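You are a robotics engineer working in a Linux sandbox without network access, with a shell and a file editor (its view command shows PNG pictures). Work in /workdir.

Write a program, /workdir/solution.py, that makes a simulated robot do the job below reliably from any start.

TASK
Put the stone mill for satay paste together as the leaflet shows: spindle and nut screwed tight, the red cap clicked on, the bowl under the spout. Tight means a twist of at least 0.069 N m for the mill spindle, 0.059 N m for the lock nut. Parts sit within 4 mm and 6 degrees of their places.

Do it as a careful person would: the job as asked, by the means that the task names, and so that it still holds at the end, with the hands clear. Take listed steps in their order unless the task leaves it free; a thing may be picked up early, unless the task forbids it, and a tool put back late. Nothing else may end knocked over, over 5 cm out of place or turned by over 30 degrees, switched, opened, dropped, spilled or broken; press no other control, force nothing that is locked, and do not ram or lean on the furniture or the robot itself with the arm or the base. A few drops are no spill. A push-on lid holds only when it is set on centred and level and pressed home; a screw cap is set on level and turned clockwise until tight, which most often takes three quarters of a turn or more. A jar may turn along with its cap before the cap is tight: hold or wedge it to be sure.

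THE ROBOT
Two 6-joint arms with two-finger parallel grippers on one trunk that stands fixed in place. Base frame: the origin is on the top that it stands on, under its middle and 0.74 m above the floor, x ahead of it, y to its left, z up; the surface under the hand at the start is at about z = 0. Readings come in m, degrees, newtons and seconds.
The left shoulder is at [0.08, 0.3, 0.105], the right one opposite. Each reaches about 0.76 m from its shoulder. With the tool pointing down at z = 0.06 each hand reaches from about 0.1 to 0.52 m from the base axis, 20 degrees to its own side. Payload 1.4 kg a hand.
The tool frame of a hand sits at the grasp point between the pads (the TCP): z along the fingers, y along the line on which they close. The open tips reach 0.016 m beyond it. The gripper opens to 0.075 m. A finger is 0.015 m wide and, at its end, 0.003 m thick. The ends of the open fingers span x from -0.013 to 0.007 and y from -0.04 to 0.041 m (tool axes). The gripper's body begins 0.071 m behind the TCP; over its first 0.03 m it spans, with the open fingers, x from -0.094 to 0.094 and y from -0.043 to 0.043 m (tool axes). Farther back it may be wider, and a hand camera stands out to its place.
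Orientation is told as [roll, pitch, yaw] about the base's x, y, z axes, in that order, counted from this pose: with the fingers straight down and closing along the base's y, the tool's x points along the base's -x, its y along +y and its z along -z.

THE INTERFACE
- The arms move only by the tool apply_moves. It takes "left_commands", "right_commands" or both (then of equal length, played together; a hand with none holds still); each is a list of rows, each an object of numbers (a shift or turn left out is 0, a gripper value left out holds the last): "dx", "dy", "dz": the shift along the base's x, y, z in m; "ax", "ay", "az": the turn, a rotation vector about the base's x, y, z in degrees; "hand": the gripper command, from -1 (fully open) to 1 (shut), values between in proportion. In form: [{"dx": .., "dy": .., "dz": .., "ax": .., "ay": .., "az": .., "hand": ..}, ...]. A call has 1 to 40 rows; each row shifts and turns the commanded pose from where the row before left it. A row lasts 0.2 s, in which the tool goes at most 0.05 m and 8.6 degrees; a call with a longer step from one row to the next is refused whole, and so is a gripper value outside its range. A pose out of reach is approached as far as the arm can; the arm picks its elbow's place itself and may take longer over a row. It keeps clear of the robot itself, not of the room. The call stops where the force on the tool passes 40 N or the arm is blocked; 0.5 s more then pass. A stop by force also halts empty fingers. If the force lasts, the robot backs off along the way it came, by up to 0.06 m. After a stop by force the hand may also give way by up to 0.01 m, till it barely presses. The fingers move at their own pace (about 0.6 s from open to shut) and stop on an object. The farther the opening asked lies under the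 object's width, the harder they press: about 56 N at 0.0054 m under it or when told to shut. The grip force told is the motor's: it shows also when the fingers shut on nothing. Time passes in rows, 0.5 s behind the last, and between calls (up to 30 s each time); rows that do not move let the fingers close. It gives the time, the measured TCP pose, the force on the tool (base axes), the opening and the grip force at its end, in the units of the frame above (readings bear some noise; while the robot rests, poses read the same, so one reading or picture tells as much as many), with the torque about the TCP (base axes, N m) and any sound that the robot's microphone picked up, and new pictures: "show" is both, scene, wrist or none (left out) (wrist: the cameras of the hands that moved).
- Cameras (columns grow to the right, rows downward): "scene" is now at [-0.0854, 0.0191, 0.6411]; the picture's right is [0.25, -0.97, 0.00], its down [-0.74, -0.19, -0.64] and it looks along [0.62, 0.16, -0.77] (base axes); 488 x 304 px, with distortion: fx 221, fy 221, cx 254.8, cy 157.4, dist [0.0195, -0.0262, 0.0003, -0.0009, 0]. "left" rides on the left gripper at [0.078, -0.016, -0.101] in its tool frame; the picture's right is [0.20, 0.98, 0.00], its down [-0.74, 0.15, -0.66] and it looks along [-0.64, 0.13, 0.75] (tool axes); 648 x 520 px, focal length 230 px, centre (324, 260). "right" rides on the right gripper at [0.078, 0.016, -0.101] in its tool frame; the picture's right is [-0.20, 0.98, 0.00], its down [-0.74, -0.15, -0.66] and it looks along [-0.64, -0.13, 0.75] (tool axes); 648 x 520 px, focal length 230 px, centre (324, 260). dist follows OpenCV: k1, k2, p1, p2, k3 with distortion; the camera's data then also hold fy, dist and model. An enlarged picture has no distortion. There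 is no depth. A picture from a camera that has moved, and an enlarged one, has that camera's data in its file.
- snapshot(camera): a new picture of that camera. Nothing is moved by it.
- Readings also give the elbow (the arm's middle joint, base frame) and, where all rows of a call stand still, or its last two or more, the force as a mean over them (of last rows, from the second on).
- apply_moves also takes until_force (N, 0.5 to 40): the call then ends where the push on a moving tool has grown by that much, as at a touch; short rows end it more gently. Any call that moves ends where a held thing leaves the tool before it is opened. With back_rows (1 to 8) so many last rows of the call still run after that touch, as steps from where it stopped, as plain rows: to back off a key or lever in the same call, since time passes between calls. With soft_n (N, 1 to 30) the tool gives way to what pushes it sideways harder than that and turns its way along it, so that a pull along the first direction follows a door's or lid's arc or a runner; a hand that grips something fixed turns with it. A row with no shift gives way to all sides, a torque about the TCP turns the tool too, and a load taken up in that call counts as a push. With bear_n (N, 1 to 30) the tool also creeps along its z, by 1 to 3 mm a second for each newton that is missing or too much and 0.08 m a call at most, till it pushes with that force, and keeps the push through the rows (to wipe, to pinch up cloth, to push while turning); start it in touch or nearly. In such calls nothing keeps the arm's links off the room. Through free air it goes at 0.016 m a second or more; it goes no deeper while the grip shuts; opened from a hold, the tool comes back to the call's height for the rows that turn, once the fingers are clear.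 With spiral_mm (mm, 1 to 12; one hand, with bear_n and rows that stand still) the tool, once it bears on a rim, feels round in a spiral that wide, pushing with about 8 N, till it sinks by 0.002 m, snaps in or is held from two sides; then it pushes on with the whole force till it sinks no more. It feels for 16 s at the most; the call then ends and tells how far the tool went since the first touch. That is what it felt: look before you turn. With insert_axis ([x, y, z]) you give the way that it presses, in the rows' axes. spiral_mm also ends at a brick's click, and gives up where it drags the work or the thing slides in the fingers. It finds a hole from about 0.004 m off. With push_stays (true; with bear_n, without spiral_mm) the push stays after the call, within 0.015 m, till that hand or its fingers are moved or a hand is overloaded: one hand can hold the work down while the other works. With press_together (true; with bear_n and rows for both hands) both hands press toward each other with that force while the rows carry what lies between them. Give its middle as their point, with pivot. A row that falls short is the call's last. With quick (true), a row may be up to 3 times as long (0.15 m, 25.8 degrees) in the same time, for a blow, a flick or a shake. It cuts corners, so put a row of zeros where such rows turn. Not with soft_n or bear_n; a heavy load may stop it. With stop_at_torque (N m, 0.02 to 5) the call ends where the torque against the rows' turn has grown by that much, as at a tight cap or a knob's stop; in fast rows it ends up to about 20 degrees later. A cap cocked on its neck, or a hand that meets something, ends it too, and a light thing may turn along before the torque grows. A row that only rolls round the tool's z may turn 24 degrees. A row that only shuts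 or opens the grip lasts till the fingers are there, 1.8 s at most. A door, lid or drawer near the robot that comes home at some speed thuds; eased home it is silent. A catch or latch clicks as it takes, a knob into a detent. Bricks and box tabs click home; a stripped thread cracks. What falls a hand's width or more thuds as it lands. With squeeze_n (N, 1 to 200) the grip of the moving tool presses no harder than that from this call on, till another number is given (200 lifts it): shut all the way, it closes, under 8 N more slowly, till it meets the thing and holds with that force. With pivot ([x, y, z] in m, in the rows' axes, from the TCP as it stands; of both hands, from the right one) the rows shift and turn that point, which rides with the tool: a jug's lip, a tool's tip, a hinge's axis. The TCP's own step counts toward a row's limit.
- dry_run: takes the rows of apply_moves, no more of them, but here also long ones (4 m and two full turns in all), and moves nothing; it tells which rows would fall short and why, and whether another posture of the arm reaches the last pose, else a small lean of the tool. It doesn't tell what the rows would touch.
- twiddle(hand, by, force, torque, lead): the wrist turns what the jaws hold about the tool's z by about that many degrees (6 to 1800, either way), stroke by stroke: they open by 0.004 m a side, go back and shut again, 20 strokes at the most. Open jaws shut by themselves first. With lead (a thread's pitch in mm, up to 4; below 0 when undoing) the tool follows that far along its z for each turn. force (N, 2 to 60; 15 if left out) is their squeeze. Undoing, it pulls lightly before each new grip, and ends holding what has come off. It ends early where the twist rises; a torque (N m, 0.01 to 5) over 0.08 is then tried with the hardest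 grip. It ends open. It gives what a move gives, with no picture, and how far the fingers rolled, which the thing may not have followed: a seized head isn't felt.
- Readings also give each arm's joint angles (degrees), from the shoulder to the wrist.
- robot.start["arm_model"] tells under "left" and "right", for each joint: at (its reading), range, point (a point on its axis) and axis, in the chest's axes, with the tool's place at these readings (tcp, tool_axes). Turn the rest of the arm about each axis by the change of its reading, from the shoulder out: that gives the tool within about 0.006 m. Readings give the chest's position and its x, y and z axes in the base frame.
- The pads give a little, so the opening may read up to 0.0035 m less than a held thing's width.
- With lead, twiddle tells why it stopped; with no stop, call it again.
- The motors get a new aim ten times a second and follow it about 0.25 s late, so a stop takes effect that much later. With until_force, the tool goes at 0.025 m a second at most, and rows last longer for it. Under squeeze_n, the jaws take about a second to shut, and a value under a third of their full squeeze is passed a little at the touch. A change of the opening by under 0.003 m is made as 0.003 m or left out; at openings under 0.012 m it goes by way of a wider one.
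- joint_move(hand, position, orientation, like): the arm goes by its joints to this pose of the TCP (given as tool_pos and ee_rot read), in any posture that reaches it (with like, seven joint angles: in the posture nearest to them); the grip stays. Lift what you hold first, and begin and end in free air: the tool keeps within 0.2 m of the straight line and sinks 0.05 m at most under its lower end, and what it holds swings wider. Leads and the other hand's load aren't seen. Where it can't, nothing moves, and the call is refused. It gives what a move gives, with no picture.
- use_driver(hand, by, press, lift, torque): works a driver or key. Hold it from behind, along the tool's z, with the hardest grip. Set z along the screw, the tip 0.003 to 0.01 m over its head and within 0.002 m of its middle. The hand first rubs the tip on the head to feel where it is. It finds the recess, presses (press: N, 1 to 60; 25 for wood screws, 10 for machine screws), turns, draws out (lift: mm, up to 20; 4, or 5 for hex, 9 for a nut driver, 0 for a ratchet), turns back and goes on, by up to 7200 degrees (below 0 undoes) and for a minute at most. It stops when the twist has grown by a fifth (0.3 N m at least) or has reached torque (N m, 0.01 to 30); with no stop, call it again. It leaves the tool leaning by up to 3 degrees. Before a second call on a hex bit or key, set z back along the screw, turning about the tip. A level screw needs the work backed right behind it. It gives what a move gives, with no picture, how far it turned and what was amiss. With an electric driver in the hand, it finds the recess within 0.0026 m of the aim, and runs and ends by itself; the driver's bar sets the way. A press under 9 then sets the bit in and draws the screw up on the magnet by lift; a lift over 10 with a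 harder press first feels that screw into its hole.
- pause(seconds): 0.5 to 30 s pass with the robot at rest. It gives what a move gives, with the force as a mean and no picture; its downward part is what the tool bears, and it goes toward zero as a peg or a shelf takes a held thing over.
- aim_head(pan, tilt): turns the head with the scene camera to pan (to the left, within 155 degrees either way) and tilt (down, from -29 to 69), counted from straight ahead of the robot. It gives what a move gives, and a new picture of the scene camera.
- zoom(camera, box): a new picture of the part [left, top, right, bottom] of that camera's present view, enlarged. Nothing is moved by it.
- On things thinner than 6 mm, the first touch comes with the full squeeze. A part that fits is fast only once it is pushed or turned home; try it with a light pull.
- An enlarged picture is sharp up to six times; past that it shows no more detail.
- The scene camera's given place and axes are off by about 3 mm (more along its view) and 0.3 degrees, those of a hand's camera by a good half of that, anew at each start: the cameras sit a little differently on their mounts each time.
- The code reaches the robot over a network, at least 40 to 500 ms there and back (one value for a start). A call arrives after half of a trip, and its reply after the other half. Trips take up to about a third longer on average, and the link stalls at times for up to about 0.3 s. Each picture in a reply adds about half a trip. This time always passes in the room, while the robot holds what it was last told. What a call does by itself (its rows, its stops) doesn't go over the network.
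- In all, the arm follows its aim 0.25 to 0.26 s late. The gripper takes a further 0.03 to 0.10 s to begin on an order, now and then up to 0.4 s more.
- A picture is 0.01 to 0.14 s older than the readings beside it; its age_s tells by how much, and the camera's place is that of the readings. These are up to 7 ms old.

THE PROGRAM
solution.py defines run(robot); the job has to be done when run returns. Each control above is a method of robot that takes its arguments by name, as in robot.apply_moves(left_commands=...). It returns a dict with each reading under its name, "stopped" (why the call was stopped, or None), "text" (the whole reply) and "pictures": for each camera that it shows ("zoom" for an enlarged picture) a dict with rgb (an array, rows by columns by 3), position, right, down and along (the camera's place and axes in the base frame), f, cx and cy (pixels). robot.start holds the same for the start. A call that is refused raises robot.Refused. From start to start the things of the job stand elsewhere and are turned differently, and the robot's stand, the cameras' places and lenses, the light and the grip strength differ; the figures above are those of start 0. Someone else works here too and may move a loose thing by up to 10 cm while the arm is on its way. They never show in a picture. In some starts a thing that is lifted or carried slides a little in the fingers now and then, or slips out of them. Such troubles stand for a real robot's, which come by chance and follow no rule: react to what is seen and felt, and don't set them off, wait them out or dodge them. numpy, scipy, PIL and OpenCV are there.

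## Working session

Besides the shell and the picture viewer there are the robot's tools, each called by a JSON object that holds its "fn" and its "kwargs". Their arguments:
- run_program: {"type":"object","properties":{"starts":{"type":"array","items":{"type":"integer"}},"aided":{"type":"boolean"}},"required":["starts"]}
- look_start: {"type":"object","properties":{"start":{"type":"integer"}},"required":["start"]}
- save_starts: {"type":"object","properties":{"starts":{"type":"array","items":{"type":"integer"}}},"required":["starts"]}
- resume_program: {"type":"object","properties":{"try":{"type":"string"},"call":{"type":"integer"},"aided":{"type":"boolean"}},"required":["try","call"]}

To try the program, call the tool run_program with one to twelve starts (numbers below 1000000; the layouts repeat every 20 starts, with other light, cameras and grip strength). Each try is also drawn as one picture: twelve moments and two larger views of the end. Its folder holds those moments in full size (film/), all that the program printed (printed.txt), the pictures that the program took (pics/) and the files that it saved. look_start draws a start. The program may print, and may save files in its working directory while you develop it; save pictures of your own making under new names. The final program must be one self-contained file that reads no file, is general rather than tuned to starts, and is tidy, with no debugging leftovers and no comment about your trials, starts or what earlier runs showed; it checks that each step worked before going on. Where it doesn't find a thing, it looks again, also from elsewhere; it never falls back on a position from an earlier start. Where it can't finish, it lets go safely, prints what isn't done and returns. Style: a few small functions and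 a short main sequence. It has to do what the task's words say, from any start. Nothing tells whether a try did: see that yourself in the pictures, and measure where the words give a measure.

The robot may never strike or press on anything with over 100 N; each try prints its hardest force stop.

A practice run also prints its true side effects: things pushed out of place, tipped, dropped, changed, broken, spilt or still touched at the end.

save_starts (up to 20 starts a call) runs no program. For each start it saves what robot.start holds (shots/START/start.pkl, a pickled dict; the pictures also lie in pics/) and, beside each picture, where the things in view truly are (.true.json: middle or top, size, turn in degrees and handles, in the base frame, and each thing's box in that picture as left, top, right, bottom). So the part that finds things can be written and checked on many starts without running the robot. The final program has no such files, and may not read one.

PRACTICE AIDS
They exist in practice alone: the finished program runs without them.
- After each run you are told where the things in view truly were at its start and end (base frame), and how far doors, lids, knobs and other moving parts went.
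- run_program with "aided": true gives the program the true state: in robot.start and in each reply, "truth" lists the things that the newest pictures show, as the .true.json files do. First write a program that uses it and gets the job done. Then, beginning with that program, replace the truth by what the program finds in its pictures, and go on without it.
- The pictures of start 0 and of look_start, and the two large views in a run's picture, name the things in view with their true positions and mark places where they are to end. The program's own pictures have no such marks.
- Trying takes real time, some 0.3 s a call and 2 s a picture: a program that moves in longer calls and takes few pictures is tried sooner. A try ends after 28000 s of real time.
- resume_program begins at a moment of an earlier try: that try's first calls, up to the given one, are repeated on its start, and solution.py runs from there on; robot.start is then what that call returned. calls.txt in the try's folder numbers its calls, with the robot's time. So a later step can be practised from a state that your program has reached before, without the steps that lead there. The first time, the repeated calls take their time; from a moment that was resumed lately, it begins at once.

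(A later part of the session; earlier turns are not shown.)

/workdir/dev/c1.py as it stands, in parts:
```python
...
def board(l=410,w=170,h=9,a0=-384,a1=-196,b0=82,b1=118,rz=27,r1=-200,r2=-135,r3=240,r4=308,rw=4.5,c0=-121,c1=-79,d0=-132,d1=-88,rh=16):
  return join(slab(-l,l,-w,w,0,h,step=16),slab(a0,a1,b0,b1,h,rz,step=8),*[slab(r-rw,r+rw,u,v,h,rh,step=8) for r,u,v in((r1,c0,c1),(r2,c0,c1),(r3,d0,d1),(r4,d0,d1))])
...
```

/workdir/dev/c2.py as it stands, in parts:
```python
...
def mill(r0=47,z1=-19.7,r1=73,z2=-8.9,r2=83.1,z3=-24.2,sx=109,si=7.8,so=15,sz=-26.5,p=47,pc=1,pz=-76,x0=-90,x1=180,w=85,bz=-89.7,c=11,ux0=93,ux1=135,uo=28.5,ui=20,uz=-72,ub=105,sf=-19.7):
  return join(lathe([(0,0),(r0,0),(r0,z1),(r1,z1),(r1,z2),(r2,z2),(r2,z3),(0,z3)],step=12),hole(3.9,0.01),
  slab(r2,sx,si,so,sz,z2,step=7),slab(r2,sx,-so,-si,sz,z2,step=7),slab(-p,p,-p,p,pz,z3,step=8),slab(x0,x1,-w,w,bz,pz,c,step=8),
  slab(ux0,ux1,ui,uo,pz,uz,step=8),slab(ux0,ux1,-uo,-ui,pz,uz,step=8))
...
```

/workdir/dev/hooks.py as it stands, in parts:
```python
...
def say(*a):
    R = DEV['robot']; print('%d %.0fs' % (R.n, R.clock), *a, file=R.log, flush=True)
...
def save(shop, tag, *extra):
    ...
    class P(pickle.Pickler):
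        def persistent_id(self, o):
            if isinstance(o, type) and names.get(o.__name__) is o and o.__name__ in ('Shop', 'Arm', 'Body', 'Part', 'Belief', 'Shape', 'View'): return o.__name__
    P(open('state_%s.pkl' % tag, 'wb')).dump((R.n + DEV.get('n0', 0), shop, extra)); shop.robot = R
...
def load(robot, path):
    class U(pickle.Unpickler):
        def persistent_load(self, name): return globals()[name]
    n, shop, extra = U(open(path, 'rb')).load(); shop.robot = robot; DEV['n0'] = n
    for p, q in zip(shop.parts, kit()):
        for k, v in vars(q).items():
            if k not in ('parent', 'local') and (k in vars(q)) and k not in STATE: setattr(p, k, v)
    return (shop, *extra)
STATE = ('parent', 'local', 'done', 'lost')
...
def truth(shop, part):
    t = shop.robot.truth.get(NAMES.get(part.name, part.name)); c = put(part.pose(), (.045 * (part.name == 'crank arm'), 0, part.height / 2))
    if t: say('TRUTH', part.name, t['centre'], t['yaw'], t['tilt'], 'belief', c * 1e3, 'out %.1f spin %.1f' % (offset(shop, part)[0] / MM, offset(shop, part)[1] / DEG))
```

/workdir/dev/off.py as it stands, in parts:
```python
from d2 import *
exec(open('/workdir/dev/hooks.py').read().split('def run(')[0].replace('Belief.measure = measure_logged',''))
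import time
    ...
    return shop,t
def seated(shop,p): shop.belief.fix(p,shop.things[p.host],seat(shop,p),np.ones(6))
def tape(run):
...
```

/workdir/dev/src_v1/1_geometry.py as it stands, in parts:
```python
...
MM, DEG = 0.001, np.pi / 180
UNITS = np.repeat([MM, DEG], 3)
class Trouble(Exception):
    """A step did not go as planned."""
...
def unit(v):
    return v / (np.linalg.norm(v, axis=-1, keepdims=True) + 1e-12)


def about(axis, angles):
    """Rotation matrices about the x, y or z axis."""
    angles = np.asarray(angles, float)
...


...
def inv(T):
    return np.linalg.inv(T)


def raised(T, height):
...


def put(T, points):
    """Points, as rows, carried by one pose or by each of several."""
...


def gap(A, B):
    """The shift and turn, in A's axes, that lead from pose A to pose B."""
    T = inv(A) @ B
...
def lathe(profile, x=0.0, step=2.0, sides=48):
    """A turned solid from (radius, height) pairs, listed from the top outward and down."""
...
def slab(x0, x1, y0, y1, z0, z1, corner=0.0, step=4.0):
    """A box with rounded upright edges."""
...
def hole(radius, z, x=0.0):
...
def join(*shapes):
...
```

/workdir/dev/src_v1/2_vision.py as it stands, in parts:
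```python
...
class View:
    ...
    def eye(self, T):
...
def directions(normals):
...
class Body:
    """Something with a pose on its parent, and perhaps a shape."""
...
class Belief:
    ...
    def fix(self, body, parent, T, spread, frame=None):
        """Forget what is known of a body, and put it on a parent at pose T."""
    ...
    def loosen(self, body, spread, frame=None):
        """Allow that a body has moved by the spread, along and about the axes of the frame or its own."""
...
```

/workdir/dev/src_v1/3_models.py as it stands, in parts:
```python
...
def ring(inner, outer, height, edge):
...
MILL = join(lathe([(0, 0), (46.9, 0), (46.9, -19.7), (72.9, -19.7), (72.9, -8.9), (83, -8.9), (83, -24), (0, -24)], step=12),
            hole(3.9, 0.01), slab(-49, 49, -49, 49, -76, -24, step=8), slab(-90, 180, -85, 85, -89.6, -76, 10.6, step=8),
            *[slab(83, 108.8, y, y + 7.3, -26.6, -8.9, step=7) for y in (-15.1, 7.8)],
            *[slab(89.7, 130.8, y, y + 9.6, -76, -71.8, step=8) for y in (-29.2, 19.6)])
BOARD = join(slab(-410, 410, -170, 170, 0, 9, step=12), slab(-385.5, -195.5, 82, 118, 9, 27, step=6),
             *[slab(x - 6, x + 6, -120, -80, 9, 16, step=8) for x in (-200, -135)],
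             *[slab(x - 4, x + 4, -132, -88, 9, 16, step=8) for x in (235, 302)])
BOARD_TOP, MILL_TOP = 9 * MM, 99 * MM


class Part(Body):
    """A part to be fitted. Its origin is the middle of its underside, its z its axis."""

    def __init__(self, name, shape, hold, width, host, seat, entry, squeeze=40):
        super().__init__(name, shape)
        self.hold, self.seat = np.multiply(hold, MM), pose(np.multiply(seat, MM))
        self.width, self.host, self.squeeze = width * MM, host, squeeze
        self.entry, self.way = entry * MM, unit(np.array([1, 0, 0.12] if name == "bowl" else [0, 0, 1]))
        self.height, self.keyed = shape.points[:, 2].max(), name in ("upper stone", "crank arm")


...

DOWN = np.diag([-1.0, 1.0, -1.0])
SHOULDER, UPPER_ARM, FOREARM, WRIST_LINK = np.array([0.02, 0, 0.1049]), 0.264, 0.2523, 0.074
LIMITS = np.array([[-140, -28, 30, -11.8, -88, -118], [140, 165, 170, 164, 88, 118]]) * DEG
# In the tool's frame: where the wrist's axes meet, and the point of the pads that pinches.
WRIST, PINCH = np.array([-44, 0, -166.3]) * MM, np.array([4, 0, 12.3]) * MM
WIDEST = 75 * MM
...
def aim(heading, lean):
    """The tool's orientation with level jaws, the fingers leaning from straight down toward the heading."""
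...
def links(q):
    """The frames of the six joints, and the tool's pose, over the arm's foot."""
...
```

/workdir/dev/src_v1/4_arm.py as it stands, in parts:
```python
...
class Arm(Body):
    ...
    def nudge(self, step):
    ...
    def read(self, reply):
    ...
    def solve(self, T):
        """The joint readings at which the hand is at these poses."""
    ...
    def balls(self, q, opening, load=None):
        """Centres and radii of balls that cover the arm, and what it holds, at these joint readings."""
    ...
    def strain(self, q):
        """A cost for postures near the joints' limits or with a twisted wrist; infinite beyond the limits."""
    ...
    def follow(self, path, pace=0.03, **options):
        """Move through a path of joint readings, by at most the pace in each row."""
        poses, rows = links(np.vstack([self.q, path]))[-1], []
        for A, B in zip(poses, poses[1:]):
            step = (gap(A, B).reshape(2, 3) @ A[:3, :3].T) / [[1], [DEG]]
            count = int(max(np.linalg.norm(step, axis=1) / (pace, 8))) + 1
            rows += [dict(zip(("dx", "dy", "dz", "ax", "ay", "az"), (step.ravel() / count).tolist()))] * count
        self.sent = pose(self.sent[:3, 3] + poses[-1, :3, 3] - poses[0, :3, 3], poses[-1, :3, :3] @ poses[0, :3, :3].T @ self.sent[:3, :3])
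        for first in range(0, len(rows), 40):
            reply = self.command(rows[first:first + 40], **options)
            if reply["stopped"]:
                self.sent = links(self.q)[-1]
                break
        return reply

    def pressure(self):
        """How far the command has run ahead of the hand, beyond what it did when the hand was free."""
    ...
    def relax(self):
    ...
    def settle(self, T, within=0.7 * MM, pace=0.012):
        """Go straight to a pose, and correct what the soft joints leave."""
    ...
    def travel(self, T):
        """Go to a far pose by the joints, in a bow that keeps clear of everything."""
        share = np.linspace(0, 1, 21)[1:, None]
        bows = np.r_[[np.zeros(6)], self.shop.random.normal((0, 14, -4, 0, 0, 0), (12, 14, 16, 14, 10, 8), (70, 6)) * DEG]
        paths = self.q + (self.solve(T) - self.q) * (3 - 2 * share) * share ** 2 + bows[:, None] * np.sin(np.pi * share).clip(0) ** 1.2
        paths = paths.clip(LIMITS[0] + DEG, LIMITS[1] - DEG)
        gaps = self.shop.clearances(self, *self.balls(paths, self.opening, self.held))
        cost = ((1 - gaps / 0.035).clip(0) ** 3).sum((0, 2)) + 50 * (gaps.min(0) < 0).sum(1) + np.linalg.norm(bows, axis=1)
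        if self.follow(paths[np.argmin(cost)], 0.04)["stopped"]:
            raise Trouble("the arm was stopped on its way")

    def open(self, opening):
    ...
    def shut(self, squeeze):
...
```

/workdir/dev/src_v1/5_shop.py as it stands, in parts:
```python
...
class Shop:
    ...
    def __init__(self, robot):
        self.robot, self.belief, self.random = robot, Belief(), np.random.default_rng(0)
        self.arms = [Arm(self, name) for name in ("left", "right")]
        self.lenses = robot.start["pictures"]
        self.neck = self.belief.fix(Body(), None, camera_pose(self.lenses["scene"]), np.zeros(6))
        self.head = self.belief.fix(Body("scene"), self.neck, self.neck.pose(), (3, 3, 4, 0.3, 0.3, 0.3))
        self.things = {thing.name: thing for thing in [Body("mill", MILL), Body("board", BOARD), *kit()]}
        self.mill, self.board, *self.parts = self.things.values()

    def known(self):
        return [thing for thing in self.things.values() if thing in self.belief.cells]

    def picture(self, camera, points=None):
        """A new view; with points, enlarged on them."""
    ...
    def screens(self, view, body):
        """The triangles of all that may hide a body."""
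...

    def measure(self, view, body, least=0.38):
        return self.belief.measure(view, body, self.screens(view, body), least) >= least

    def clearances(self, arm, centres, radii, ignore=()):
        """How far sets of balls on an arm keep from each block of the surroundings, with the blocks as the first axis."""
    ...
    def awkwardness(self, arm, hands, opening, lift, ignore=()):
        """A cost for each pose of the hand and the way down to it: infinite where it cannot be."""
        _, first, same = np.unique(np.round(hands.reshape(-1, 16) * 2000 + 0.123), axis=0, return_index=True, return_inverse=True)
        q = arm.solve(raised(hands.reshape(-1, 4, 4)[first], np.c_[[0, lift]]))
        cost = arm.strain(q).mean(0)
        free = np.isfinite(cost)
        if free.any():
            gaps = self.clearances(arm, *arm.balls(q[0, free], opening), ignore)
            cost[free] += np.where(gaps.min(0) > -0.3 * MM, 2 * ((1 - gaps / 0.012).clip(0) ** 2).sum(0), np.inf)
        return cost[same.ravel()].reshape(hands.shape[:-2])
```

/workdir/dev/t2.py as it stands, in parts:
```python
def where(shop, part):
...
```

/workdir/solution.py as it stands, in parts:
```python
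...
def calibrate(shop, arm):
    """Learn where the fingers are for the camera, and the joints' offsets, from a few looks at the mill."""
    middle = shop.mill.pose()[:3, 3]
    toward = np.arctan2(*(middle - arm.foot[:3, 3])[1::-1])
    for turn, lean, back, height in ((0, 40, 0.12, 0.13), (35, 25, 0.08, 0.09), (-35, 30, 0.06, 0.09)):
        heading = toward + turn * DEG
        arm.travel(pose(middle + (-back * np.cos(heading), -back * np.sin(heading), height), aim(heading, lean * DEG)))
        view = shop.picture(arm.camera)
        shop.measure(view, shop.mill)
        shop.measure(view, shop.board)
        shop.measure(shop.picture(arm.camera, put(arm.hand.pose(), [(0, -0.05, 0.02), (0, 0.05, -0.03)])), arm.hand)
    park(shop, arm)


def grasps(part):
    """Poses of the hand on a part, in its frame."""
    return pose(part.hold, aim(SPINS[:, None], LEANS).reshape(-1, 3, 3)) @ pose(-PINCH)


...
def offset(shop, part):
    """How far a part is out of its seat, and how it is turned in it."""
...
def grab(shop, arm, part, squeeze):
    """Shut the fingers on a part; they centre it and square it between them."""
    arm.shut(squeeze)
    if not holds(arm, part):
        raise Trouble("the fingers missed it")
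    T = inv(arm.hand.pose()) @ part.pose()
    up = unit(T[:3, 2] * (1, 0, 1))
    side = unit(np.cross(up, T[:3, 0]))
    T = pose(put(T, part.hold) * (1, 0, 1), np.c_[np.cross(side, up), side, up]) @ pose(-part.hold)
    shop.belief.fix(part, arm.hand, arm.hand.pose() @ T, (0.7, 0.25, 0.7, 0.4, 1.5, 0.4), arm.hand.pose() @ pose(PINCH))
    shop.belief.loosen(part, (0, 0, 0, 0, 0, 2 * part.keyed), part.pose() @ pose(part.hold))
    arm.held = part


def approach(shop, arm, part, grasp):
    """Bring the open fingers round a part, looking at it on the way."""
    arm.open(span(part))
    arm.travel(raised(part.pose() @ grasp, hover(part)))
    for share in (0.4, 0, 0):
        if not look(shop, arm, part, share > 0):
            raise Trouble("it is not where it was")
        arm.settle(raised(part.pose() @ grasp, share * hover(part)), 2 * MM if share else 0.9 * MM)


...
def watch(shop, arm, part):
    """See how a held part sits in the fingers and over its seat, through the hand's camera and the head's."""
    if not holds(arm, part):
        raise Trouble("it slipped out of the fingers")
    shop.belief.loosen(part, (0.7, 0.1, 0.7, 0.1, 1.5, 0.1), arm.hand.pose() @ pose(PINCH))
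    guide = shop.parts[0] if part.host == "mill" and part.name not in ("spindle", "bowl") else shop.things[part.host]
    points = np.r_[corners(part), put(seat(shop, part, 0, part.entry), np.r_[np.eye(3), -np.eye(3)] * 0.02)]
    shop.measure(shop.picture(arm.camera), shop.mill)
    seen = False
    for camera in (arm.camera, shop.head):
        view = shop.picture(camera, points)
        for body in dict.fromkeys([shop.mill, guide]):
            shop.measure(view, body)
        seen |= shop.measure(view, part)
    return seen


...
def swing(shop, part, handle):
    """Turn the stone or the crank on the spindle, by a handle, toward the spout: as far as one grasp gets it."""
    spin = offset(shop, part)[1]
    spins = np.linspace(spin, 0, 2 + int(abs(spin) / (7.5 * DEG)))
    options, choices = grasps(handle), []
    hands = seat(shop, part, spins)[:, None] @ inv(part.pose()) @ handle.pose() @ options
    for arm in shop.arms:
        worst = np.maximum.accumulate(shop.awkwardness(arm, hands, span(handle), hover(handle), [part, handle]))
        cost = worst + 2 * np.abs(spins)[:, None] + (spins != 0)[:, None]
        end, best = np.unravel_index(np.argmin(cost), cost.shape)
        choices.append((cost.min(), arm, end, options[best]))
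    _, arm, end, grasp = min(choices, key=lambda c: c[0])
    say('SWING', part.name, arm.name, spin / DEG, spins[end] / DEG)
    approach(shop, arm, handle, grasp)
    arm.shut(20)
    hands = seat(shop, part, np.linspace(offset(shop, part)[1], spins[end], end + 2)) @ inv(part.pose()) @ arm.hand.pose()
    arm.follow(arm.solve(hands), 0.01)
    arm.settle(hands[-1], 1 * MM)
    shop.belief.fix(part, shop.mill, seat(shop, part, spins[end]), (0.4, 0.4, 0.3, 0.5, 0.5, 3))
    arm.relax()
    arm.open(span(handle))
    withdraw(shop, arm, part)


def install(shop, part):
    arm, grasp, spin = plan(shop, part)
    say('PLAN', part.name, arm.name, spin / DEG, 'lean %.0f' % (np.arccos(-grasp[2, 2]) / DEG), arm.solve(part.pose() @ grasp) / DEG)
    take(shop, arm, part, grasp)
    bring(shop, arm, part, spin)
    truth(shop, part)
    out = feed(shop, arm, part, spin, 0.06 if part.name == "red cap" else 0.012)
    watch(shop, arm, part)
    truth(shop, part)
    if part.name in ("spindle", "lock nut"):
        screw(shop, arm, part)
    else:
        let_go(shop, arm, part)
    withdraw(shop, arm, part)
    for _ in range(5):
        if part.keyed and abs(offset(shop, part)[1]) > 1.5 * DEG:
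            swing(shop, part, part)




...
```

```bash
cd /workdir && python3 - <<'E'
s=open('src/3_models.py').read()
a=s.index('class Part(Body):'); b=s.index('DOWN = np.diag')
s=s[:a]+'''class Seat:
    """A place on a host that takes a part, with the length of the way in and how far out still counts as in."""

    def __init__(self, host, place, entry, home=3, way=(0, 0, 1), turn=np.eye(3)):
        self.host, self.place, self.entry, self.home = host, np.multiply(place, MM), entry * MM, home * MM
        self.way, self.turn = unit(np.array(way)), turn

    def pose(self, spin=0.0, out=0.0):
        """A part's pose in the seat, or some way out of it."""
        return self.host.pose() @ pose(self.place + out * self.way, self.turn @ about(2, spin))

    def outward(self):
        return self.host.pose()[:3, :3] @ self.way

    def out(self, part):
        return (part.pose() - self.pose())[:3, 3] @ self.outward()

    def spin(self, part):
        return np.arctan2(*(inv(self.pose()) @ part.pose())[1::-1, 0])


class Part(Body):
    """A part to be fitted, with the point and width to grip it by. Its origin is the middle of its underside, its z its axis."""

    def __init__(self, name, shape, hold, width, seat, squeeze=40, keyed=False):
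        super().__init__(name, shape)
        self.hold, self.width, self.seat, self.squeeze, self.keyed = np.multiply(hold, MM), width * MM, seat, squeeze, keyed
        self.height = shape.points[:, 2].max()

    def fitted(self):
        return self.parent is self.seat.host


def kit(mill):
    """The parts, in the leaflet's order."""
    spindle = Part("spindle", lathe([(0, 92), (3.1, 92), (3.6, 91.3), (3.6, 76), (5.2, 76), (6, 75.2), (6, 10.5), (5.5, 10), (3.7, 10),
                                     (3.7, 1), (3, 0), (0, 0)], step=3), (0, 0, 40), 12, Seat(mill, (0, 0, -10), 10, 11.5))
    brass = Part("brass ring", ring(6.5, 13, 5, 0.7), (0, 0, 5.2), 26, Seat(spindle, (0, 0, 10), 82, 8))
    stone = Part("upper stone", join(lathe([(0, 49), (25.8, 49), (25.8, 33), (47, 33), (47, 0), (0, 0)], step=7), hole(6.6, 49),
                                     hole(5.1, 33, 38), hole(6.5, 33, -37)), (0, 0, 42), 51.6, Seat(spindle, (0, 0, 10.5), 81.5, 4), 200, True)
    crank = Part("crank arm", join(slab(-16, 106, -14, 14, 0, 12, 10), hole(6.5, 12), hole(4.4, 12, 38),
                                   lathe([(0, 69), (3, 69), (4, 68), (4, 12)], 90, 3, 24)), (90, 0, 40), 8, Seat(spindle, (0, 0, 59.5), 32.5, 7), 40, True)
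    peg = Part("drive peg", lathe([(0, 53), (6.9, 53), (7.9, 51.9), (7.9, 40), (3.9, 40), (3.9, 1.9), (2.6, 0), (0, 0)]),
               (0, 0, 46), 16, Seat(stone, (38, 0, 21), 12, 4))
    washer = Part("white washer", ring(6.5, 12.5, 4, 0.5), (0, 0, 5.2), 25, Seat(spindle, (0, 0, 71.5), 20.5, 8))
    nut = Part("lock nut", lathe([(4.2, 7), (4.2, 14), (12.9, 14), (13.5, 13.4), (13.5, 5.6), (12.9, 5), (8.5, 5), (8.5, 0.5), (8, 0), (4.2, 0), (4.2, 7)]),
               (0, 0, 9), 27, Seat(spindle, (0, 0, 76), 16, 11.5), 20)
    grip = Part("crank grip", lathe([(4.35, 24), (4.35, 48), (9.4, 48), (10.4, 47), (12.1, 26.4), (12.1, 21.6), (10.4, 1), (9.4, 0), (4.35, 0), (4.35, 24)]),
                (0, 0, 24), 24, Seat(crank, (90, 0, 12), 57, 6))
    cap = Part("red cap", lathe([(0, 14), (7.5, 13.3), (9, 12), (9, 0.7), (8.3, 0), (4, 0), (4, 8), (0, 8)]), (0, 0, 7), 18, Seat(crank, (90, 0, 61), 8, 6))
    hopper = Part("feed hopper", lathe([(4, 30), (17, 60), (18.5, 60), (18.5, 51), (8, 31), (7.6, 11), (5.7, 11), (5.7, 3), (4, 0), (3, 0), (3, 20)]),
                  (0, 0, 56), 37, Seat(stone, (-37, 0, 22), 11, 4), 15)
    bowl = Part("bowl", lathe([(0, 7), (20, 10), (25.7, 32), (28, 32), (26.4, 16), (24.5, 12), (18.7, 5), (18.7, 0), (0, 0)], step=4),
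                (0, 0, 27), 56, Seat(mill, (122, 0, -76), 28, 3, (1, 0, 0.12)), 15)
    return [spindle, brass, stone, crank, peg, washer, nut, grip, cap, hopper, bowl]


'''+s[b:]
s=s.replace("[140, 165, 170, 164, 88, 118]","[140, 165, 160, 164, 88, 118]")
open('src/3_models.py','w').write(s)

s=open('src/4_arm.py').read()
s=s.replace("""        poses, rows = links(np.vstack([self.q, path]))[-1], []""","""        poses, rows = links(np.vstack([self.q, np.clip(path, *LIMITS)]))[-1], []""")
s=s.replace("""        paths = paths.clip(LIMITS[0] + DEG, LIMITS[1] - DEG)
""","""        paths = paths.clip(LIMITS[0] + 3 * DEG, LIMITS[1] - 3 * DEG)
""")
s=s.replace("""+ 50 * (gaps.min(0) < 0).sum(1) + np.linalg.norm(bows, axis=1)
""","""+ 50 * (gaps.min(0) < 0).sum(1) + np.linalg.norm(bows, axis=1)
        cost += 0.3 * self.strain(paths).sum(1) + (paths[..., 2] - 140 * DEG).clip(0).sum(1) * 3
""")
open('src/4_arm.py','w').write(s)

s=open('src/5_shop.py').read()
s=s.replace("""        self.things = {thing.name: thing for thing in [Body("mill", MILL), Body("board", BOARD), *kit()]}
        self.mill, self.board, *self.parts = self.things.values()

    def known(self):
        return [thing for thing in self.things.values() if thing in self.belief.cells]
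""","""        self.mill, self.board = Body("mill", MILL), Body("board", BOARD)
        self.parts = kit(self.mill)
        self.spindle, _, self.stone, self.crank, self.peg, _, self.nut, self.grip, self.cap, _, _ = self.parts

    def known(self):
        return [thing for thing in (self.mill, self.board, *self.parts) if thing in self.belief.cells]
""")
s=s.replace("""    def measure(self, view, body, least=0.38):
        return self.belief.measure(view, body, self.screens(view, body), least) >= least
""","""    def measure(self, view, body, least=0.38):
        \"\"\"Whether a body shows about where it is thought to be; if so, the belief is corrected.\"\"\"
        return self.belief.measure(view, body, self.screens(view, body), least) >= least
""")
s=s.replace("""        q = arm.solve(raised(hands.reshape(-1, 4, 4)[first], np.c_[[0, lift]]))
        cost = arm.strain(q).mean(0)
        free = np.isfinite(cost)
        if free.any():
            gaps = self.clearances(arm, *arm.balls(q[0, free], opening), ignore)
""","""        poses = hands.reshape(-1, 4, 4)[first]
        q = arm.solve(raised(poses, np.c_[[0, lift]]))
        cost = arm.strain(q).mean(0) + np.where(np.abs(poses[:, 2, 1]) < 0.2, 20 * poses[:, 2, 1] ** 2, np.inf)
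        free = np.isfinite(cost)
        if free.any():
            gaps = self.clearances(arm, *arm.balls(q[:, free], opening), ignore).min(1)
""")
open('src/5_shop.py','w').write(s)
E
cat > src/6_skills.py <<'E'
# ---------------------------------------------------------------- choosing how to hold

SPINS = np.arange(-180, 180, 10) * DEG
LEANS = np.arange(-180, 180, 7.5) * DEG


def grasps(part):
    """Poses of the hand on a part, in its frame."""
    return pose(part.hold, aim(SPINS[:, None], LEANS).reshape(-1, 3, 3)) @ pose(-PINCH)


def hover(part):
    return max(0.05, part.height - part.hold[2] + 0.025)


def span(part):
    return min(WIDEST, part.width + 0.022)


def placing(shop, arm, part, seat, options):
    """The cost of putting a part in a seat, for each of its spins there and each of these grasps."""
    cost = shop.awkwardness(arm, seat.pose(SPINS)[:, None] @ options, part.width + 0.012, seat.entry + 0.025, [part])
    return cost + (part.keyed and seat is part.seat) * (np.abs(SPINS) + 0.7 * (SPINS != 0))[:, None]


def plan(shop, part, start, seat):
    """The cost, arm and grasp of the best way to take a part from a pose to a seat."""
    options, choices = grasps(part), [(np.inf, None, None)]
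    for arm in shop.arms:
        taking = shop.awkwardness(arm, start @ options, span(part), hover(part)) + 3 * (0.95 + options[:, 2, 2]).clip(None, 0) * -20
        index = np.flatnonzero(np.isfinite(taking))
        if len(index):
            cost = taking[index] + placing(shop, arm, part, seat, options[index]).min(0)
            choices.append((cost.min(), arm, options[index[cost.argmin()]]))
    return min(choices, key=lambda choice: choice[0])


def rests(shop, part):
    """Seats on free spots of the board: upright, and for a turned part also lying in various directions."""
    spots = np.mgrid[-300:301:20, -130:131:20, 9:10].reshape(3, -1).T
    disc = np.mgrid[-1:1:13j, -1:1:13j, 0:1].reshape(3, -1).T
    disc = disc[np.linalg.norm(disc, axis=1) <= 1] * (0.1 if part is shop.crank else 0.045 + part.width / 2) + (0, 0, 3 * MM)
    places = put(shop.board.pose(), spots * MM)
    crowded = (shop.clearances(shop.arms[0], places[:, None] + disc, np.zeros(len(disc)), [part, shop.board]) < 2 * MM).sum(0)
    seats, radius = [], np.abs(part.shape.points[:, 1]).max() / MM
    for arm in shop.arms:
        spot = spots[np.argmin(crowded + np.linalg.norm(places - (0.3, arm.side * 0.12, 0), axis=1))]
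        seats.append(Seat(shop.board, spot, 4, 5))
        if not part.keyed:
            turns = about(2, SPINS[::3]) @ about(1, 90 * DEG)
            seats += [Seat(shop.board, spot + (0, 0, radius) - turn @ part.hold / MM, 4, 5, turn=turn) for turn in turns]
    return seats


def relay(shop, part):
    """A rest by way of which a part that lies badly gets to its seat."""
    def cost(rest):
        there = plan(shop, part, part.pose(), rest)[0]
        return there + min(20, plan(shop, part, rest.pose(), part.seat)[0]) if np.isfinite(there) else there

    return min(rests(shop, part), key=cost)


def sweep(shop, arm, part, hand):
    """The longest clockwise run of poses round a part's axis, from a pose of the hand on it, that the arm makes with ease."""
    hands = part.pose() @ pose(turn=about(2, np.arange(150, -151, -7.5) * DEG)) @ inv(part.pose()) @ hand
    cost = shop.awkwardness(arm, hands, part.width + 0.012, 0.02, [part])
    easy = cost < cost.min() + 0.6
    runs = np.cumsum(~easy)
    return hands[easy & (runs == np.bincount(runs[easy], minlength=1).argmax())], cost.min()


# ---------------------------------------------------------------- looking

def corners(*bodies):
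    return np.concatenate([put(body.pose(), body.shape.points[::7]) for body in bodies])


def calibrate(shop, arm):
    """Learn where the fingers are for the camera, and the joints' offsets, from a few looks at the mill."""
    middle = shop.mill.pose()[:3, 3]
    toward = np.arctan2(*(middle - arm.foot[:3, 3])[1::-1])
    for turn, lean, back, height in ((0, 40, 0.12, 0.13), (35, 25, 0.08, 0.09), (-35, 30, 0.06, 0.09)):
        heading = toward + turn * DEG
        arm.travel(pose(middle + (-back * np.cos(heading), -back * np.sin(heading), height), aim(heading, lean * DEG)))
        bearings(shop, arm)
        shop.measure(shop.picture(arm.camera, put(arm.hand.pose(), [(0, -0.05, 0.02), (0, 0.05, -0.03)])), arm.hand)
    arm.travel(arm.rest)


def bearings(shop, arm):
    """Pin a hand's camera down by a wide look at the mill and the board."""
    view = shop.picture(arm.camera)
    for body in (shop.mill, shop.board):
        shop.measure(view, body)


def track(shop, view, body, spread, frame=None):
    """Measure a body; where it does not show, allow that it has moved by the spread, and measure again."""
    if shop.measure(view, body):
        return True
    doubt = shop.belief.doubt.copy()
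    shop.belief.loosen(body, spread, frame)
    if not shop.measure(view, body, 0.5):
        shop.belief.doubt = doubt
        return False
    return True


def stir(shop, spin=2):
    """Allow that a touch has turned the stone or the crank, or has tipped the crank over the stone's edge."""
    for part in (shop.stone, shop.crank):
        if part.fitted():
            shop.belief.loosen(part, (0.2, 0.2, 0, 0, 0, spin))
    if shop.crank.fitted():
        shop.belief.loosen(shop.crank, (0, 0, 0, 0.4, 1 if shop.nut.fitted() else 3, 0), shop.crank.pose() @ pose((25.8 * MM, 0, 0)))


def inspect(shop, camera, part):
    """Look at a part that has been put down, and at the stone and the crank on the spindle."""
    turning = [other for other in (shop.stone, shop.crank) if other.fitted()]
    view = shop.picture(camera, corners(part, *turning))
    shop.measure(view, shop.mill)
    seen = {other: track(shop, view, other, (0, 0, 0, 0, 0, 25)) for other in turning}
    return seen[part] if part in seen else shop.measure(view, part)


def watch(shop, arm, part, seat):
    """See how a held part sits in the fingers and over a seat, through the hand's camera and the head's."""
    if not holds(arm, part):
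        raise Trouble("it slipped out of the fingers")
    pinch = arm.hand.pose() @ pose(PINCH)
    shop.belief.loosen(part, (1.5, 0.1, 1.5, 0.1, 2.5, 0.1), pinch)
    points = np.r_[corners(part), put(seat.pose(0, seat.entry), np.r_[np.eye(3), -np.eye(3)] * 0.02)]
    bearings(shop, arm)
    seen = False
    for camera in (arm.camera, shop.head):
        view = shop.picture(camera, points)
        seen |= track(shop, view, part, (6, 0, 6, 0, 15, 0), pinch) if camera is arm.camera else shop.measure(view, part)
        for body in dict.fromkeys([shop.mill, seat.host]):
            shop.measure(view, body)
    return seen


# ---------------------------------------------------------------- handling

def holds(arm, part):
    return abs(arm.opening - part.width + 1.5 * MM) < 3.5 * MM


def approach(shop, arm, part, grasp):
    """Bring the open fingers round a part, looking at it on the way."""
    arm.open(span(part))
    expected = part.pose() @ grasp
    arm.travel(raised(expected, hover(part)))
    for share in (0.4, 0, 0):
        if share:
            bearings(shop, arm)
        seen = shop.measure(shop.picture(arm.camera, corners(part)), part)
        if not seen or (np.abs(gap(expected, part.pose() @ grasp) / UNITS) > 12).any():
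            raise Trouble("it does not lie as it did")
        arm.settle(raised(part.pose() @ grasp, share * hover(part)), 2 * MM if share else 0.9 * MM)


def grab(arm, part, squeeze):
    arm.shut(squeeze)
    if not holds(arm, part):
        raise Trouble("the fingers missed it")


def take(shop, arm, part, grasp):
    """Pick a part up. The fingers centre it and square it between them."""
    approach(shop, arm, part, grasp)
    grab(arm, part, part.squeeze)
    T = inv(arm.hand.pose()) @ part.pose()
    up = unit(T[:3, 2] * (1, 0, 1))
    side = unit(np.cross(up, T[:3, 0]))
    T = pose(put(T, part.hold) * (1, 0, 1), np.c_[np.cross(side, up), side, up]) @ pose(-part.hold)
    lift = hover(part) + part.fitted() * part.seat.entry
    shop.belief.fix(part, arm.hand, arm.hand.pose() @ T, (0.7, 0.25, 0.7, 0.4, 1.5, 0.4), arm.hand.pose() @ pose(PINCH))
    shop.belief.loosen(part, (0, 0, 0, 0, 0, 2 * part.keyed), part.pose() @ pose(part.hold))
    arm.held = part
    arm.settle(raised(arm.hand.pose(), lift), 8 * MM)


def best_spin(shop, arm, part, seat):
    cost = placing(shop, arm, part, seat, inv(part.local)[None])[:, 0]
    if not np.isfinite(cost.min()):
        raise Trouble("it lies badly in the fingers")
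    return SPINS[cost.argmin()]


def feed(arm, part, seat, spin, aside, stop):
    """Feed a held part into a seat, till it stalls with the command some way ahead or is down to the stop."""
    step = 5 * MM
    for _ in range(40):
        before = seat.out(part)
        if arm.follow(arm.solve(pose(aside) @ seat.pose(spin, before - step) @ inv(part.local)), 3 * MM)["stopped"]:
            break
        out = seat.out(part)
        say('feed', out / MM, -arm.pressure() @ seat.outward() / MM, gap(seat.pose(spin, out), part.pose()) / UNITS)
        if out < stop or before - out < 1 * MM and -arm.pressure() @ seat.outward() > 12 * MM:
            break
        step = np.clip(min(out, 2 * (seat.entry - out)), 6 * MM, 14 * MM)


def caught(shop, arm, part):
    """Give a held part a first stroke on its thread, and tell by a light pull whether the thread has taken it."""
    path = arm.solve(sweep(shop, arm, part, arm.hand.pose())[0])
    arm.follow(path[np.abs(path - arm.q).sum(1).argmin()::-1])
    arm.follow(path, stop_at_torque=0.12)
    arm.relax()
    before = part.seat.out(part)
    arm.follow(arm.solve(raised(arm.hand.pose(), 16 * MM)), 5 * MM)
    say('pull', before / MM, part.seat.out(part) / MM)
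    return part.seat.out(part) < before + 7 * MM


def insert(shop, arm, part, seat, spin, stop=-0.02):
    """Line a held part up over a seat and feed it in. Where it sticks, lift it and try again a little aside."""
    def over(height, aside=(0, 0, 0)):
        return pose(np.add(aside, (0, 0, height))) @ seat.pose(spin, seat.entry) @ inv(part.local)

    for attempt in range(8):
        aside = about(2, 2.4 * attempt)[:, 0] * 0.9 * MM * np.sqrt(max(0, attempt - 1))
        for height in (0.012, 0.004, 0.002)[attempt > 0:]:
            watch(shop, arm, part, seat)
            arm.settle(over(height, aside))
        truth(shop, part)
        feed(arm, part, seat, spin, aside, stop)
        stir(shop, 3 * (seat.host is shop.crank))
        watch(shop, arm, part, seat)
        truth(shop, part)
        if seat.out(part) < seat.home and (seat is not part.seat or part not in (shop.spindle, shop.nut) or caught(shop, arm, part)):
            return
        say('STUCK', part.name, seat.out(part) / MM)
        arm.relax()
        arm.settle(raised(arm.hand.pose(), seat.entry - seat.out(part) + 0.008), 3 * MM)
        stir(shop, 3 * (seat.host is shop.crank))
        spin = seat.spin(part) if part in (shop.spindle, shop.nut) else spin
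    raise Trouble("it does not go in")


def withdraw(shop, arm, part, seat):
    """Open the fingers, take them off a part by the way that it came, and look at it."""
    arm.relax()
    arm.open(part.width + 0.012)
    away = pose(seat.outward() * max(seat.entry, 0.02)) @ arm.hand.pose()
    arm.follow(arm.solve(np.array([away, raised(away, 0.03)])), 0.012)
    stir(shop, 3)
    bearings(shop, arm)
    seen = inspect(shop, arm.camera, part)
    arm.travel(arm.rest)
    if not inspect(shop, shop.head, part) | seen:
        raise Trouble("it is not where it was left")
    for other in shop.parts:
        if other is part or other.keyed and other.fitted(): truth(shop, other)


def click(shop, arm, cap):
    """Press the held cap down on its pin till it clicks."""
    for push in range(16):
        T = arm.hand.pose()
        reply = arm.follow(arm.solve(raised(T, -8 * MM)), 4 * MM)
        say('press', cap.seat.out(cap) / MM, arm.pressure() / MM, reply.get("heard"), gap(cap.seat.pose(cap.seat.spin(cap)), cap.pose()) / UNITS)
        if "click" in reply["text"]:
            return
        if reply["stopped"]:
            break
    raise Trouble("it does not click")


def set_down(shop, arm, part, seat):
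    """Carry a held part to a seat, and leave it there."""
    gate = Seat(shop.crank, (38, 0, -1), 13, 5) if seat is shop.peg.seat else seat
    spin = best_spin(shop, arm, part, seat)
    arm.travel(raised(gate.pose(spin, gate.entry), 0.03) @ inv(part.local))
    if gate is not seat:
        insert(shop, arm, part, gate, spin, 2 * MM)
    insert(shop, arm, part, seat, spin)
    if seat is shop.cap.seat:
        click(shop, arm, part)
    out = seat.out(part) if part in (shop.spindle, shop.nut) else 0
    shop.belief.fix(part, seat.host, seat.pose(seat.spin(part), out), (0.5, 0.5, 2, 1.5, 1.5, 2 * part.keyed))
    arm.held = None
    withdraw(shop, arm, part, seat)


def carry(shop, part):
    """Take a part to its seat, by way of a rest where no one grasp serves for both ends."""
    seat = None
    while seat is not part.seat:
        seat = part.seat if plan(shop, part, part.pose(), part.seat)[0] < 8 else relay(shop, part)
        cost, arm, grasp = plan(shop, part, part.pose(), seat)
        if not np.isfinite(cost):
            raise Trouble("there is no way to hold it")
        say('PLAN', part.name, arm.name, 'cost %.1f' % cost, 'lean %.0f' % (np.arccos(-grasp[2, 2]) / DEG), arm.solve(part.pose() @ grasp) / DEG, 'seat' if seat is part.seat else 'REST')
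        take(shop, arm, part, grasp)
        set_down(shop, arm, part, seat)


def tighten(shop, part):
    """Turn a part down its thread, stroke by stroke, till the twist has stopped two strokes running."""
    pinch, choices = put(part.pose(), part.hold), []
    for arm in shop.arms:
        heading = np.arctan2(*(pinch - arm.foot[:3, 3])[1::-1])
        choices += [(*sweep(shop, arm, part, pose(pinch, aim(heading, lean * DEG)) @ pose(-PINCH)), arm) for lean in range(25, 75, 5)]
    hands, _, arm = max(choices, key=lambda choice: len(choice[0]) - 6 * choice[1])
    stroke, stops = inv(part.pose()) @ hands, 0
    say('TIGHTEN', arm.name, len(hands), 'lean %.0f' % (np.arccos(-hands[0, 2, 2]) / DEG))
    approach(shop, arm, part, stroke[0])
    for count in range(1, 60):
        grab(arm, part, part.squeeze)
        stops = stops + 1 if "torque" in str(arm.follow(arm.solve(part.pose() @ stroke[1:]), stop_at_torque=0.12)["stopped"]) else 0
        if stops == 2:
            break
        arm.relax()
        arm.open(part.width + 0.012)
        part.nudge(np.eye(6)[2] * (stops == 0) * -PITCH * len(stroke) / 48)
        path = arm.solve(part.pose() @ stroke)
        arm.follow(path[np.abs(path - arm.q).sum(1).argmin()::-1])
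        if count % 5 == 0:
            shop.belief.loosen(part, (0, 0, 1, 0, 0, 0))
            bearings(shop, arm)
            shop.measure(shop.picture(arm.camera, corners(part)), part)
            truth(shop, part)
        arm.settle(part.pose() @ stroke[0], 1.5 * MM)
    shop.belief.loosen(part, (0, 0, 1, 0, 0, 0))
    withdraw(shop, arm, part, part.seat)
    if stops < 2 or abs(part.seat.out(part)) > 2.5 * MM:
        raise Trouble("it is not tight")
    shop.belief.fix(part, part.seat.host, part.seat.pose(), (0.15, 0.15, 0.2, 0.15, 0.15, 0))


def swing(shop, part, handle):
    """Turn the stone or the crank on the spindle, by a handle, toward the spout: as far as one grasp gets it."""
    seat, spin = part.seat, part.seat.spin(part)
    spins = np.linspace(spin, 0, 2 + int(abs(spin) / (7.5 * DEG)))
    options, choices = grasps(handle), []
    hands = seat.pose(spins)[:, None] @ inv(part.pose()) @ handle.pose() @ options
    for arm in shop.arms:
        worst = np.maximum.accumulate(shop.awkwardness(arm, hands, span(handle), hover(handle), [part]))
        cost = worst + 2 * np.abs(spins)[:, None] + (spins != 0)[:, None]
        end, best = np.unravel_index(np.argmin(cost), cost.shape)
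        choices.append((cost.min(), arm, end, options[best]))
    _, arm, end, grasp = min(choices, key=lambda choice: choice[0])
    say('SWING', part.name, arm.name, spin / DEG, spins[end] / DEG)
    approach(shop, arm, handle, grasp)
    grab(arm, handle, 20)
    turns = seat.pose(np.linspace(seat.spin(part), spins[end], end + 2)) @ inv(seat.pose(seat.spin(part)))
    hands = turns @ arm.hand.pose()
    arm.follow(arm.solve(hands), 0.01)
    arm.settle(hands[-1], 1 * MM)
    part.local = inv(seat.host.pose()) @ turns[-1] @ part.pose()
    stir(shop, 2)
    withdraw(shop, arm, handle, handle.seat)


def align(shop, part, handle, within):
    for _ in range(6):
        if abs(part.seat.spin(part)) < within:
            return
        swing(shop, part, handle)
    raise Trouble("it does not stay turned toward the spout")


def install(shop, part):
    """Do one step of the leaflet, or what is left of it."""
    if not part.fitted() or part.seat.out(part) > part.seat.home:
        carry(shop, part)
    if part in (shop.spindle, shop.nut):
        tighten(shop, part)
    if part.keyed:
        align(shop, part, part, (3 if part is shop.stone else 7) * DEG)
    if part.seat.out(part) > 4.5 * MM:
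        raise Trouble("it does not sit in its place")


E
sed -i 's/^BOARD_TOP, MILL_TOP = 9 \* MM, 99 \* MM/BOARD_TOP, MILL_TOP, PITCH = 9 * MM, 99 * MM, 1.25 * MM/' src/3_models.py
python3 - <<'E'
s=open('/workdir/src/6_skills.py').read()
s=s.replace(" + 3 * (0.95 + options[:, 2, 2]).clip(None, 0) * -20","")
open('/workdir/src/6_skills.py','w').write(s)
s=open('/workdir/dev/hooks.py').read()
s=s.replace("'Shape', 'View')","'Shape', 'View', 'Seat')")
s=s.replace("""    for p, q in zip(shop.parts, kit()):
        for k, v in vars(q).items():
            if k not in ('parent', 'local') and (k in vars(q)) and k not in STATE: setattr(p, k, v)
""","""    for p, q in zip(shop.parts, kit(shop.mill)):
        for k, v in vars(q).items():
            if k == 'seat': v.host = {t.name: t for t in [shop.mill, *shop.parts]}[v.host.name]
            if k not in STATE: setattr(p, k, v)
""")
s=s.replace("(offset(shop, part)[0] / MM, offset(shop, part)[1] / DEG)","(part.seat.out(part) / MM, part.seat.spin(part) / DEG)")
open('/workdir/dev/hooks.py','w').write(s)
s=open('/workdir/dev/off.py').read()
s=s.replace("shop.belief.fix(p,shop.things[p.host],seat(shop,p),np.ones(6))","shop.belief.fix(p,p.seat.host,p.seat.pose(),np.ones(6))")
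open('/workdir/dev/off.py','w').write(s)
E
cat dev/t3.py dev/t5.py; python3 lay.py | head -30
```

```text
def trial(robot):
    shop, arm, spins, grasp = load(robot, '/workdir/runs/012_start12/state_r12.pkl'); part = shop.parts[0]
    arm.command([{}])
    hands = seat(shop, part, spins, offset(shop, part)[0]) @ grasp; path = arm.solve(hands)
    for sq, tq in ((8, 5), (15, .15), (15, 5), (25, .2), (25, 5), (40, 5), (200, 5), (200, 5)):
        arm.settle(hands[5], 1.5 * MM)
        arm.shut(sq)
        for k in range(2):
            r = arm.follow(path[6 + 3 * k:9 + 3 * k], stop_at_torque=tq); say('STROKE', sq, tq, r['left_moment'], r['left_gripper_force'], r['stopped'], 'lag', gap(arm.sent, links(arm.q)[-1])[3:] / DEG)
            if r['stopped']: break
        shop.picture(arm.camera); truth(shop, part)
        arm.open(part.width + .01)
        shop.picture(arm.camera); truth(shop, part)
def trial(robot):
    shop, = load(robot, '/workdir/runs/009_start12/state_cal.pkl'); rng = np.random.default_rng(1); res = {}
    for arm in shop.arms: arm.sent, arm.ease = links(arm.q)[-1], np.zeros(6)
    for arm, P in zip(shop.arms, ((.40, .10, .19), (.28, -.05, .06))):
        arm.travel(pose(np.add(P, (0, 0, .02)), aim(-arm.side * .5, .6)))
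        for rep in range(5):
            for name in ('g1', 'g.6', 'g.6wait', 'shake', 'shake2'):
                T = pose(P + rng.normal(0, .002, 3), aim(-arm.side * .5 + rng.normal(0, .2), .6 + rng.normal(0, .05)))
                arm.follow(arm.solve(raised(T, .02))); errs = []
                for it in range(5):
                    d = arm.solve(T) - arm.q; goal = arm.q + d * (1 if it == 0 or name[:3] != 'g.6' else .6); path = [goal]
                    if name == 'g.6wait': path = [goal] * 4
                    v = np.array([.3, .6, -1., .8, .5, .3]) * DEG
                    if name == 'shake': path = [goal] + [goal + v * a for a in (.9, -.75, .6, -.45, .3, -.15, 0)]
                    if name == 'shake2': path = [goal] + [goal + v * a for a in (.8, .8, -.6, -.6, .4, .4, -.2, -.2, 0)]
                    arm.follow(np.array(path), .012); errs.append(arm.hand.pose()[:3, 3] - T[:3, 3])
                res.setdefault(name, []).append(errs)
        park(shop, arm)
    for k, e in res.items():
        e = np.array(e) / MM; tell(k, 'lat', np.sqrt((e[..., :2] ** 2).sum(-1).mean(0)), 'z', np.sqrt((e[..., 2] ** 2).mean(0)))
brass bearing ring
   0 [0.274, 0.185, 0.019] [0.026, 0.026, 0.005] -90.0 0 [0.016, 0.021] {}
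   1 [0.274, 0.285, 0.019] [0.026, 0.026, 0.005] -90.0 0 [0.016, 0.021] {}
   2 [0.224, 0.135, 0.019] [0.026, 0.026, 0.005] -90.0 0 [0.016, 0.021] {}
   3 [0.274, 0.235, 0.019] [0.026, 0.026, 0.005] -90.0 0 [0.016, 0.021] {}
   4 [0.274, 0.185, 0.019] [0.026, 0.026, 0.005] -90.0 0 [0.016, 0.021] {}
   5 [0.274, 0.185, 0.019] [0.026, 0.026, 0.005] -90.0 0 [0.016, 0.021] {}
   6 [0.274, 0.135, 0.019] [0.026, 0.026, 0.005] -90.0 0 [0.016, 0.021] {}
   7 [0.274, 0.285, 0.019] [0.026, 0.026, 0.005] -90.0 0 [0.016, 0.021] {}
   8 [0.274, 0.185, 0.019] [0.026, 0.026, 0.005] -90.0 0 [0.016, 0.021] {}
   9 [0.224, 0.135, 0.019] [0.026, 0.026, 0.005] -90.0 0 [0.016, 0.021] {}
   10 [0.274, 0.185, 0.019] [0.026, 0.026, 0.005] -90.0 0 [0.016, 0.021] {}
   11 [0.274, 0.185, 0.019] [0.026, 0.026, 0.005] -90.0 0 [0.016, 0.021] {}
   12 [0.274, 0.235, 0.019] [0.026, 0.026, 0.005] -90.0 0 [0.016, 0.021] {}
   13 [0.274, 0.185, 0.019] [0.026, 0.026, 0.005] -90.0 0 [0.016, 0.021] {}
   14 [0.274, 0.135, 0.019] [0.026, 0.026, 0.005] -90.0 0 [0.016, 0.021] {}
   15 [0.224, 0.135, 0.019] [0.026, 0.026, 0.005] -90.0 0 [0.016, 0.021] {}
   16 [0.274, 0.185, 0.019] [0.026, 0.026, 0.005] -90.0 0 [0.016, 0.021] {}
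   17 [0.274, 0.185, 0.019] [0.026, 0.026, 0.005] -90.0 0 [0.016, 0.021] {}
   18 [0.274, 0.235, 0.019] [0.026, 0.026, 0.005] -90.0 0 [0.016, 0.021] {}
   19 [0.274, 0.285, 0.019] [0.026, 0.026, 0.005] -90.0 0 [0.016, 0.021] {}
crank arm
   0 [0.223, -0.235, 0.046] [0.122, 0.028, 0.069] 95.0 17 [0.009, 0.083] {}
   1 [0.166, -0.191, 0.039] [0.122, 0.028, 0.069] -120.0 7 [0.0, 0.079] {}
   2 [0.253, -0.319, 0.046] [0.122, 0.028, 0.069] 91.0 19 [0.009, 0.083] {}
   3 [0.193, -0.226, 0.042] [0.122, 0.028, 0.069] 119.0 13 [-0.001, 0.085] {}
   4 [0.212, -0.199, 0.044] [0.122, 0.028, 0.069] -136.0 0 [0.009, 0.078] {}
   5 [0.17, -0.192, 0.039] [0.122, 0.028, 0.069] 119.0 8 [0.0, 0.079] {}
   6 [0.273, -0.295, 0.051] [0.122, 0.028, 0.069] 95.0 7 [0.009, 0.092] {}
   7 [0.203, -0.177, 0.044] [0.122, 0.028, 0.069] -78.0 0 [0.009, 0.078] {}
```

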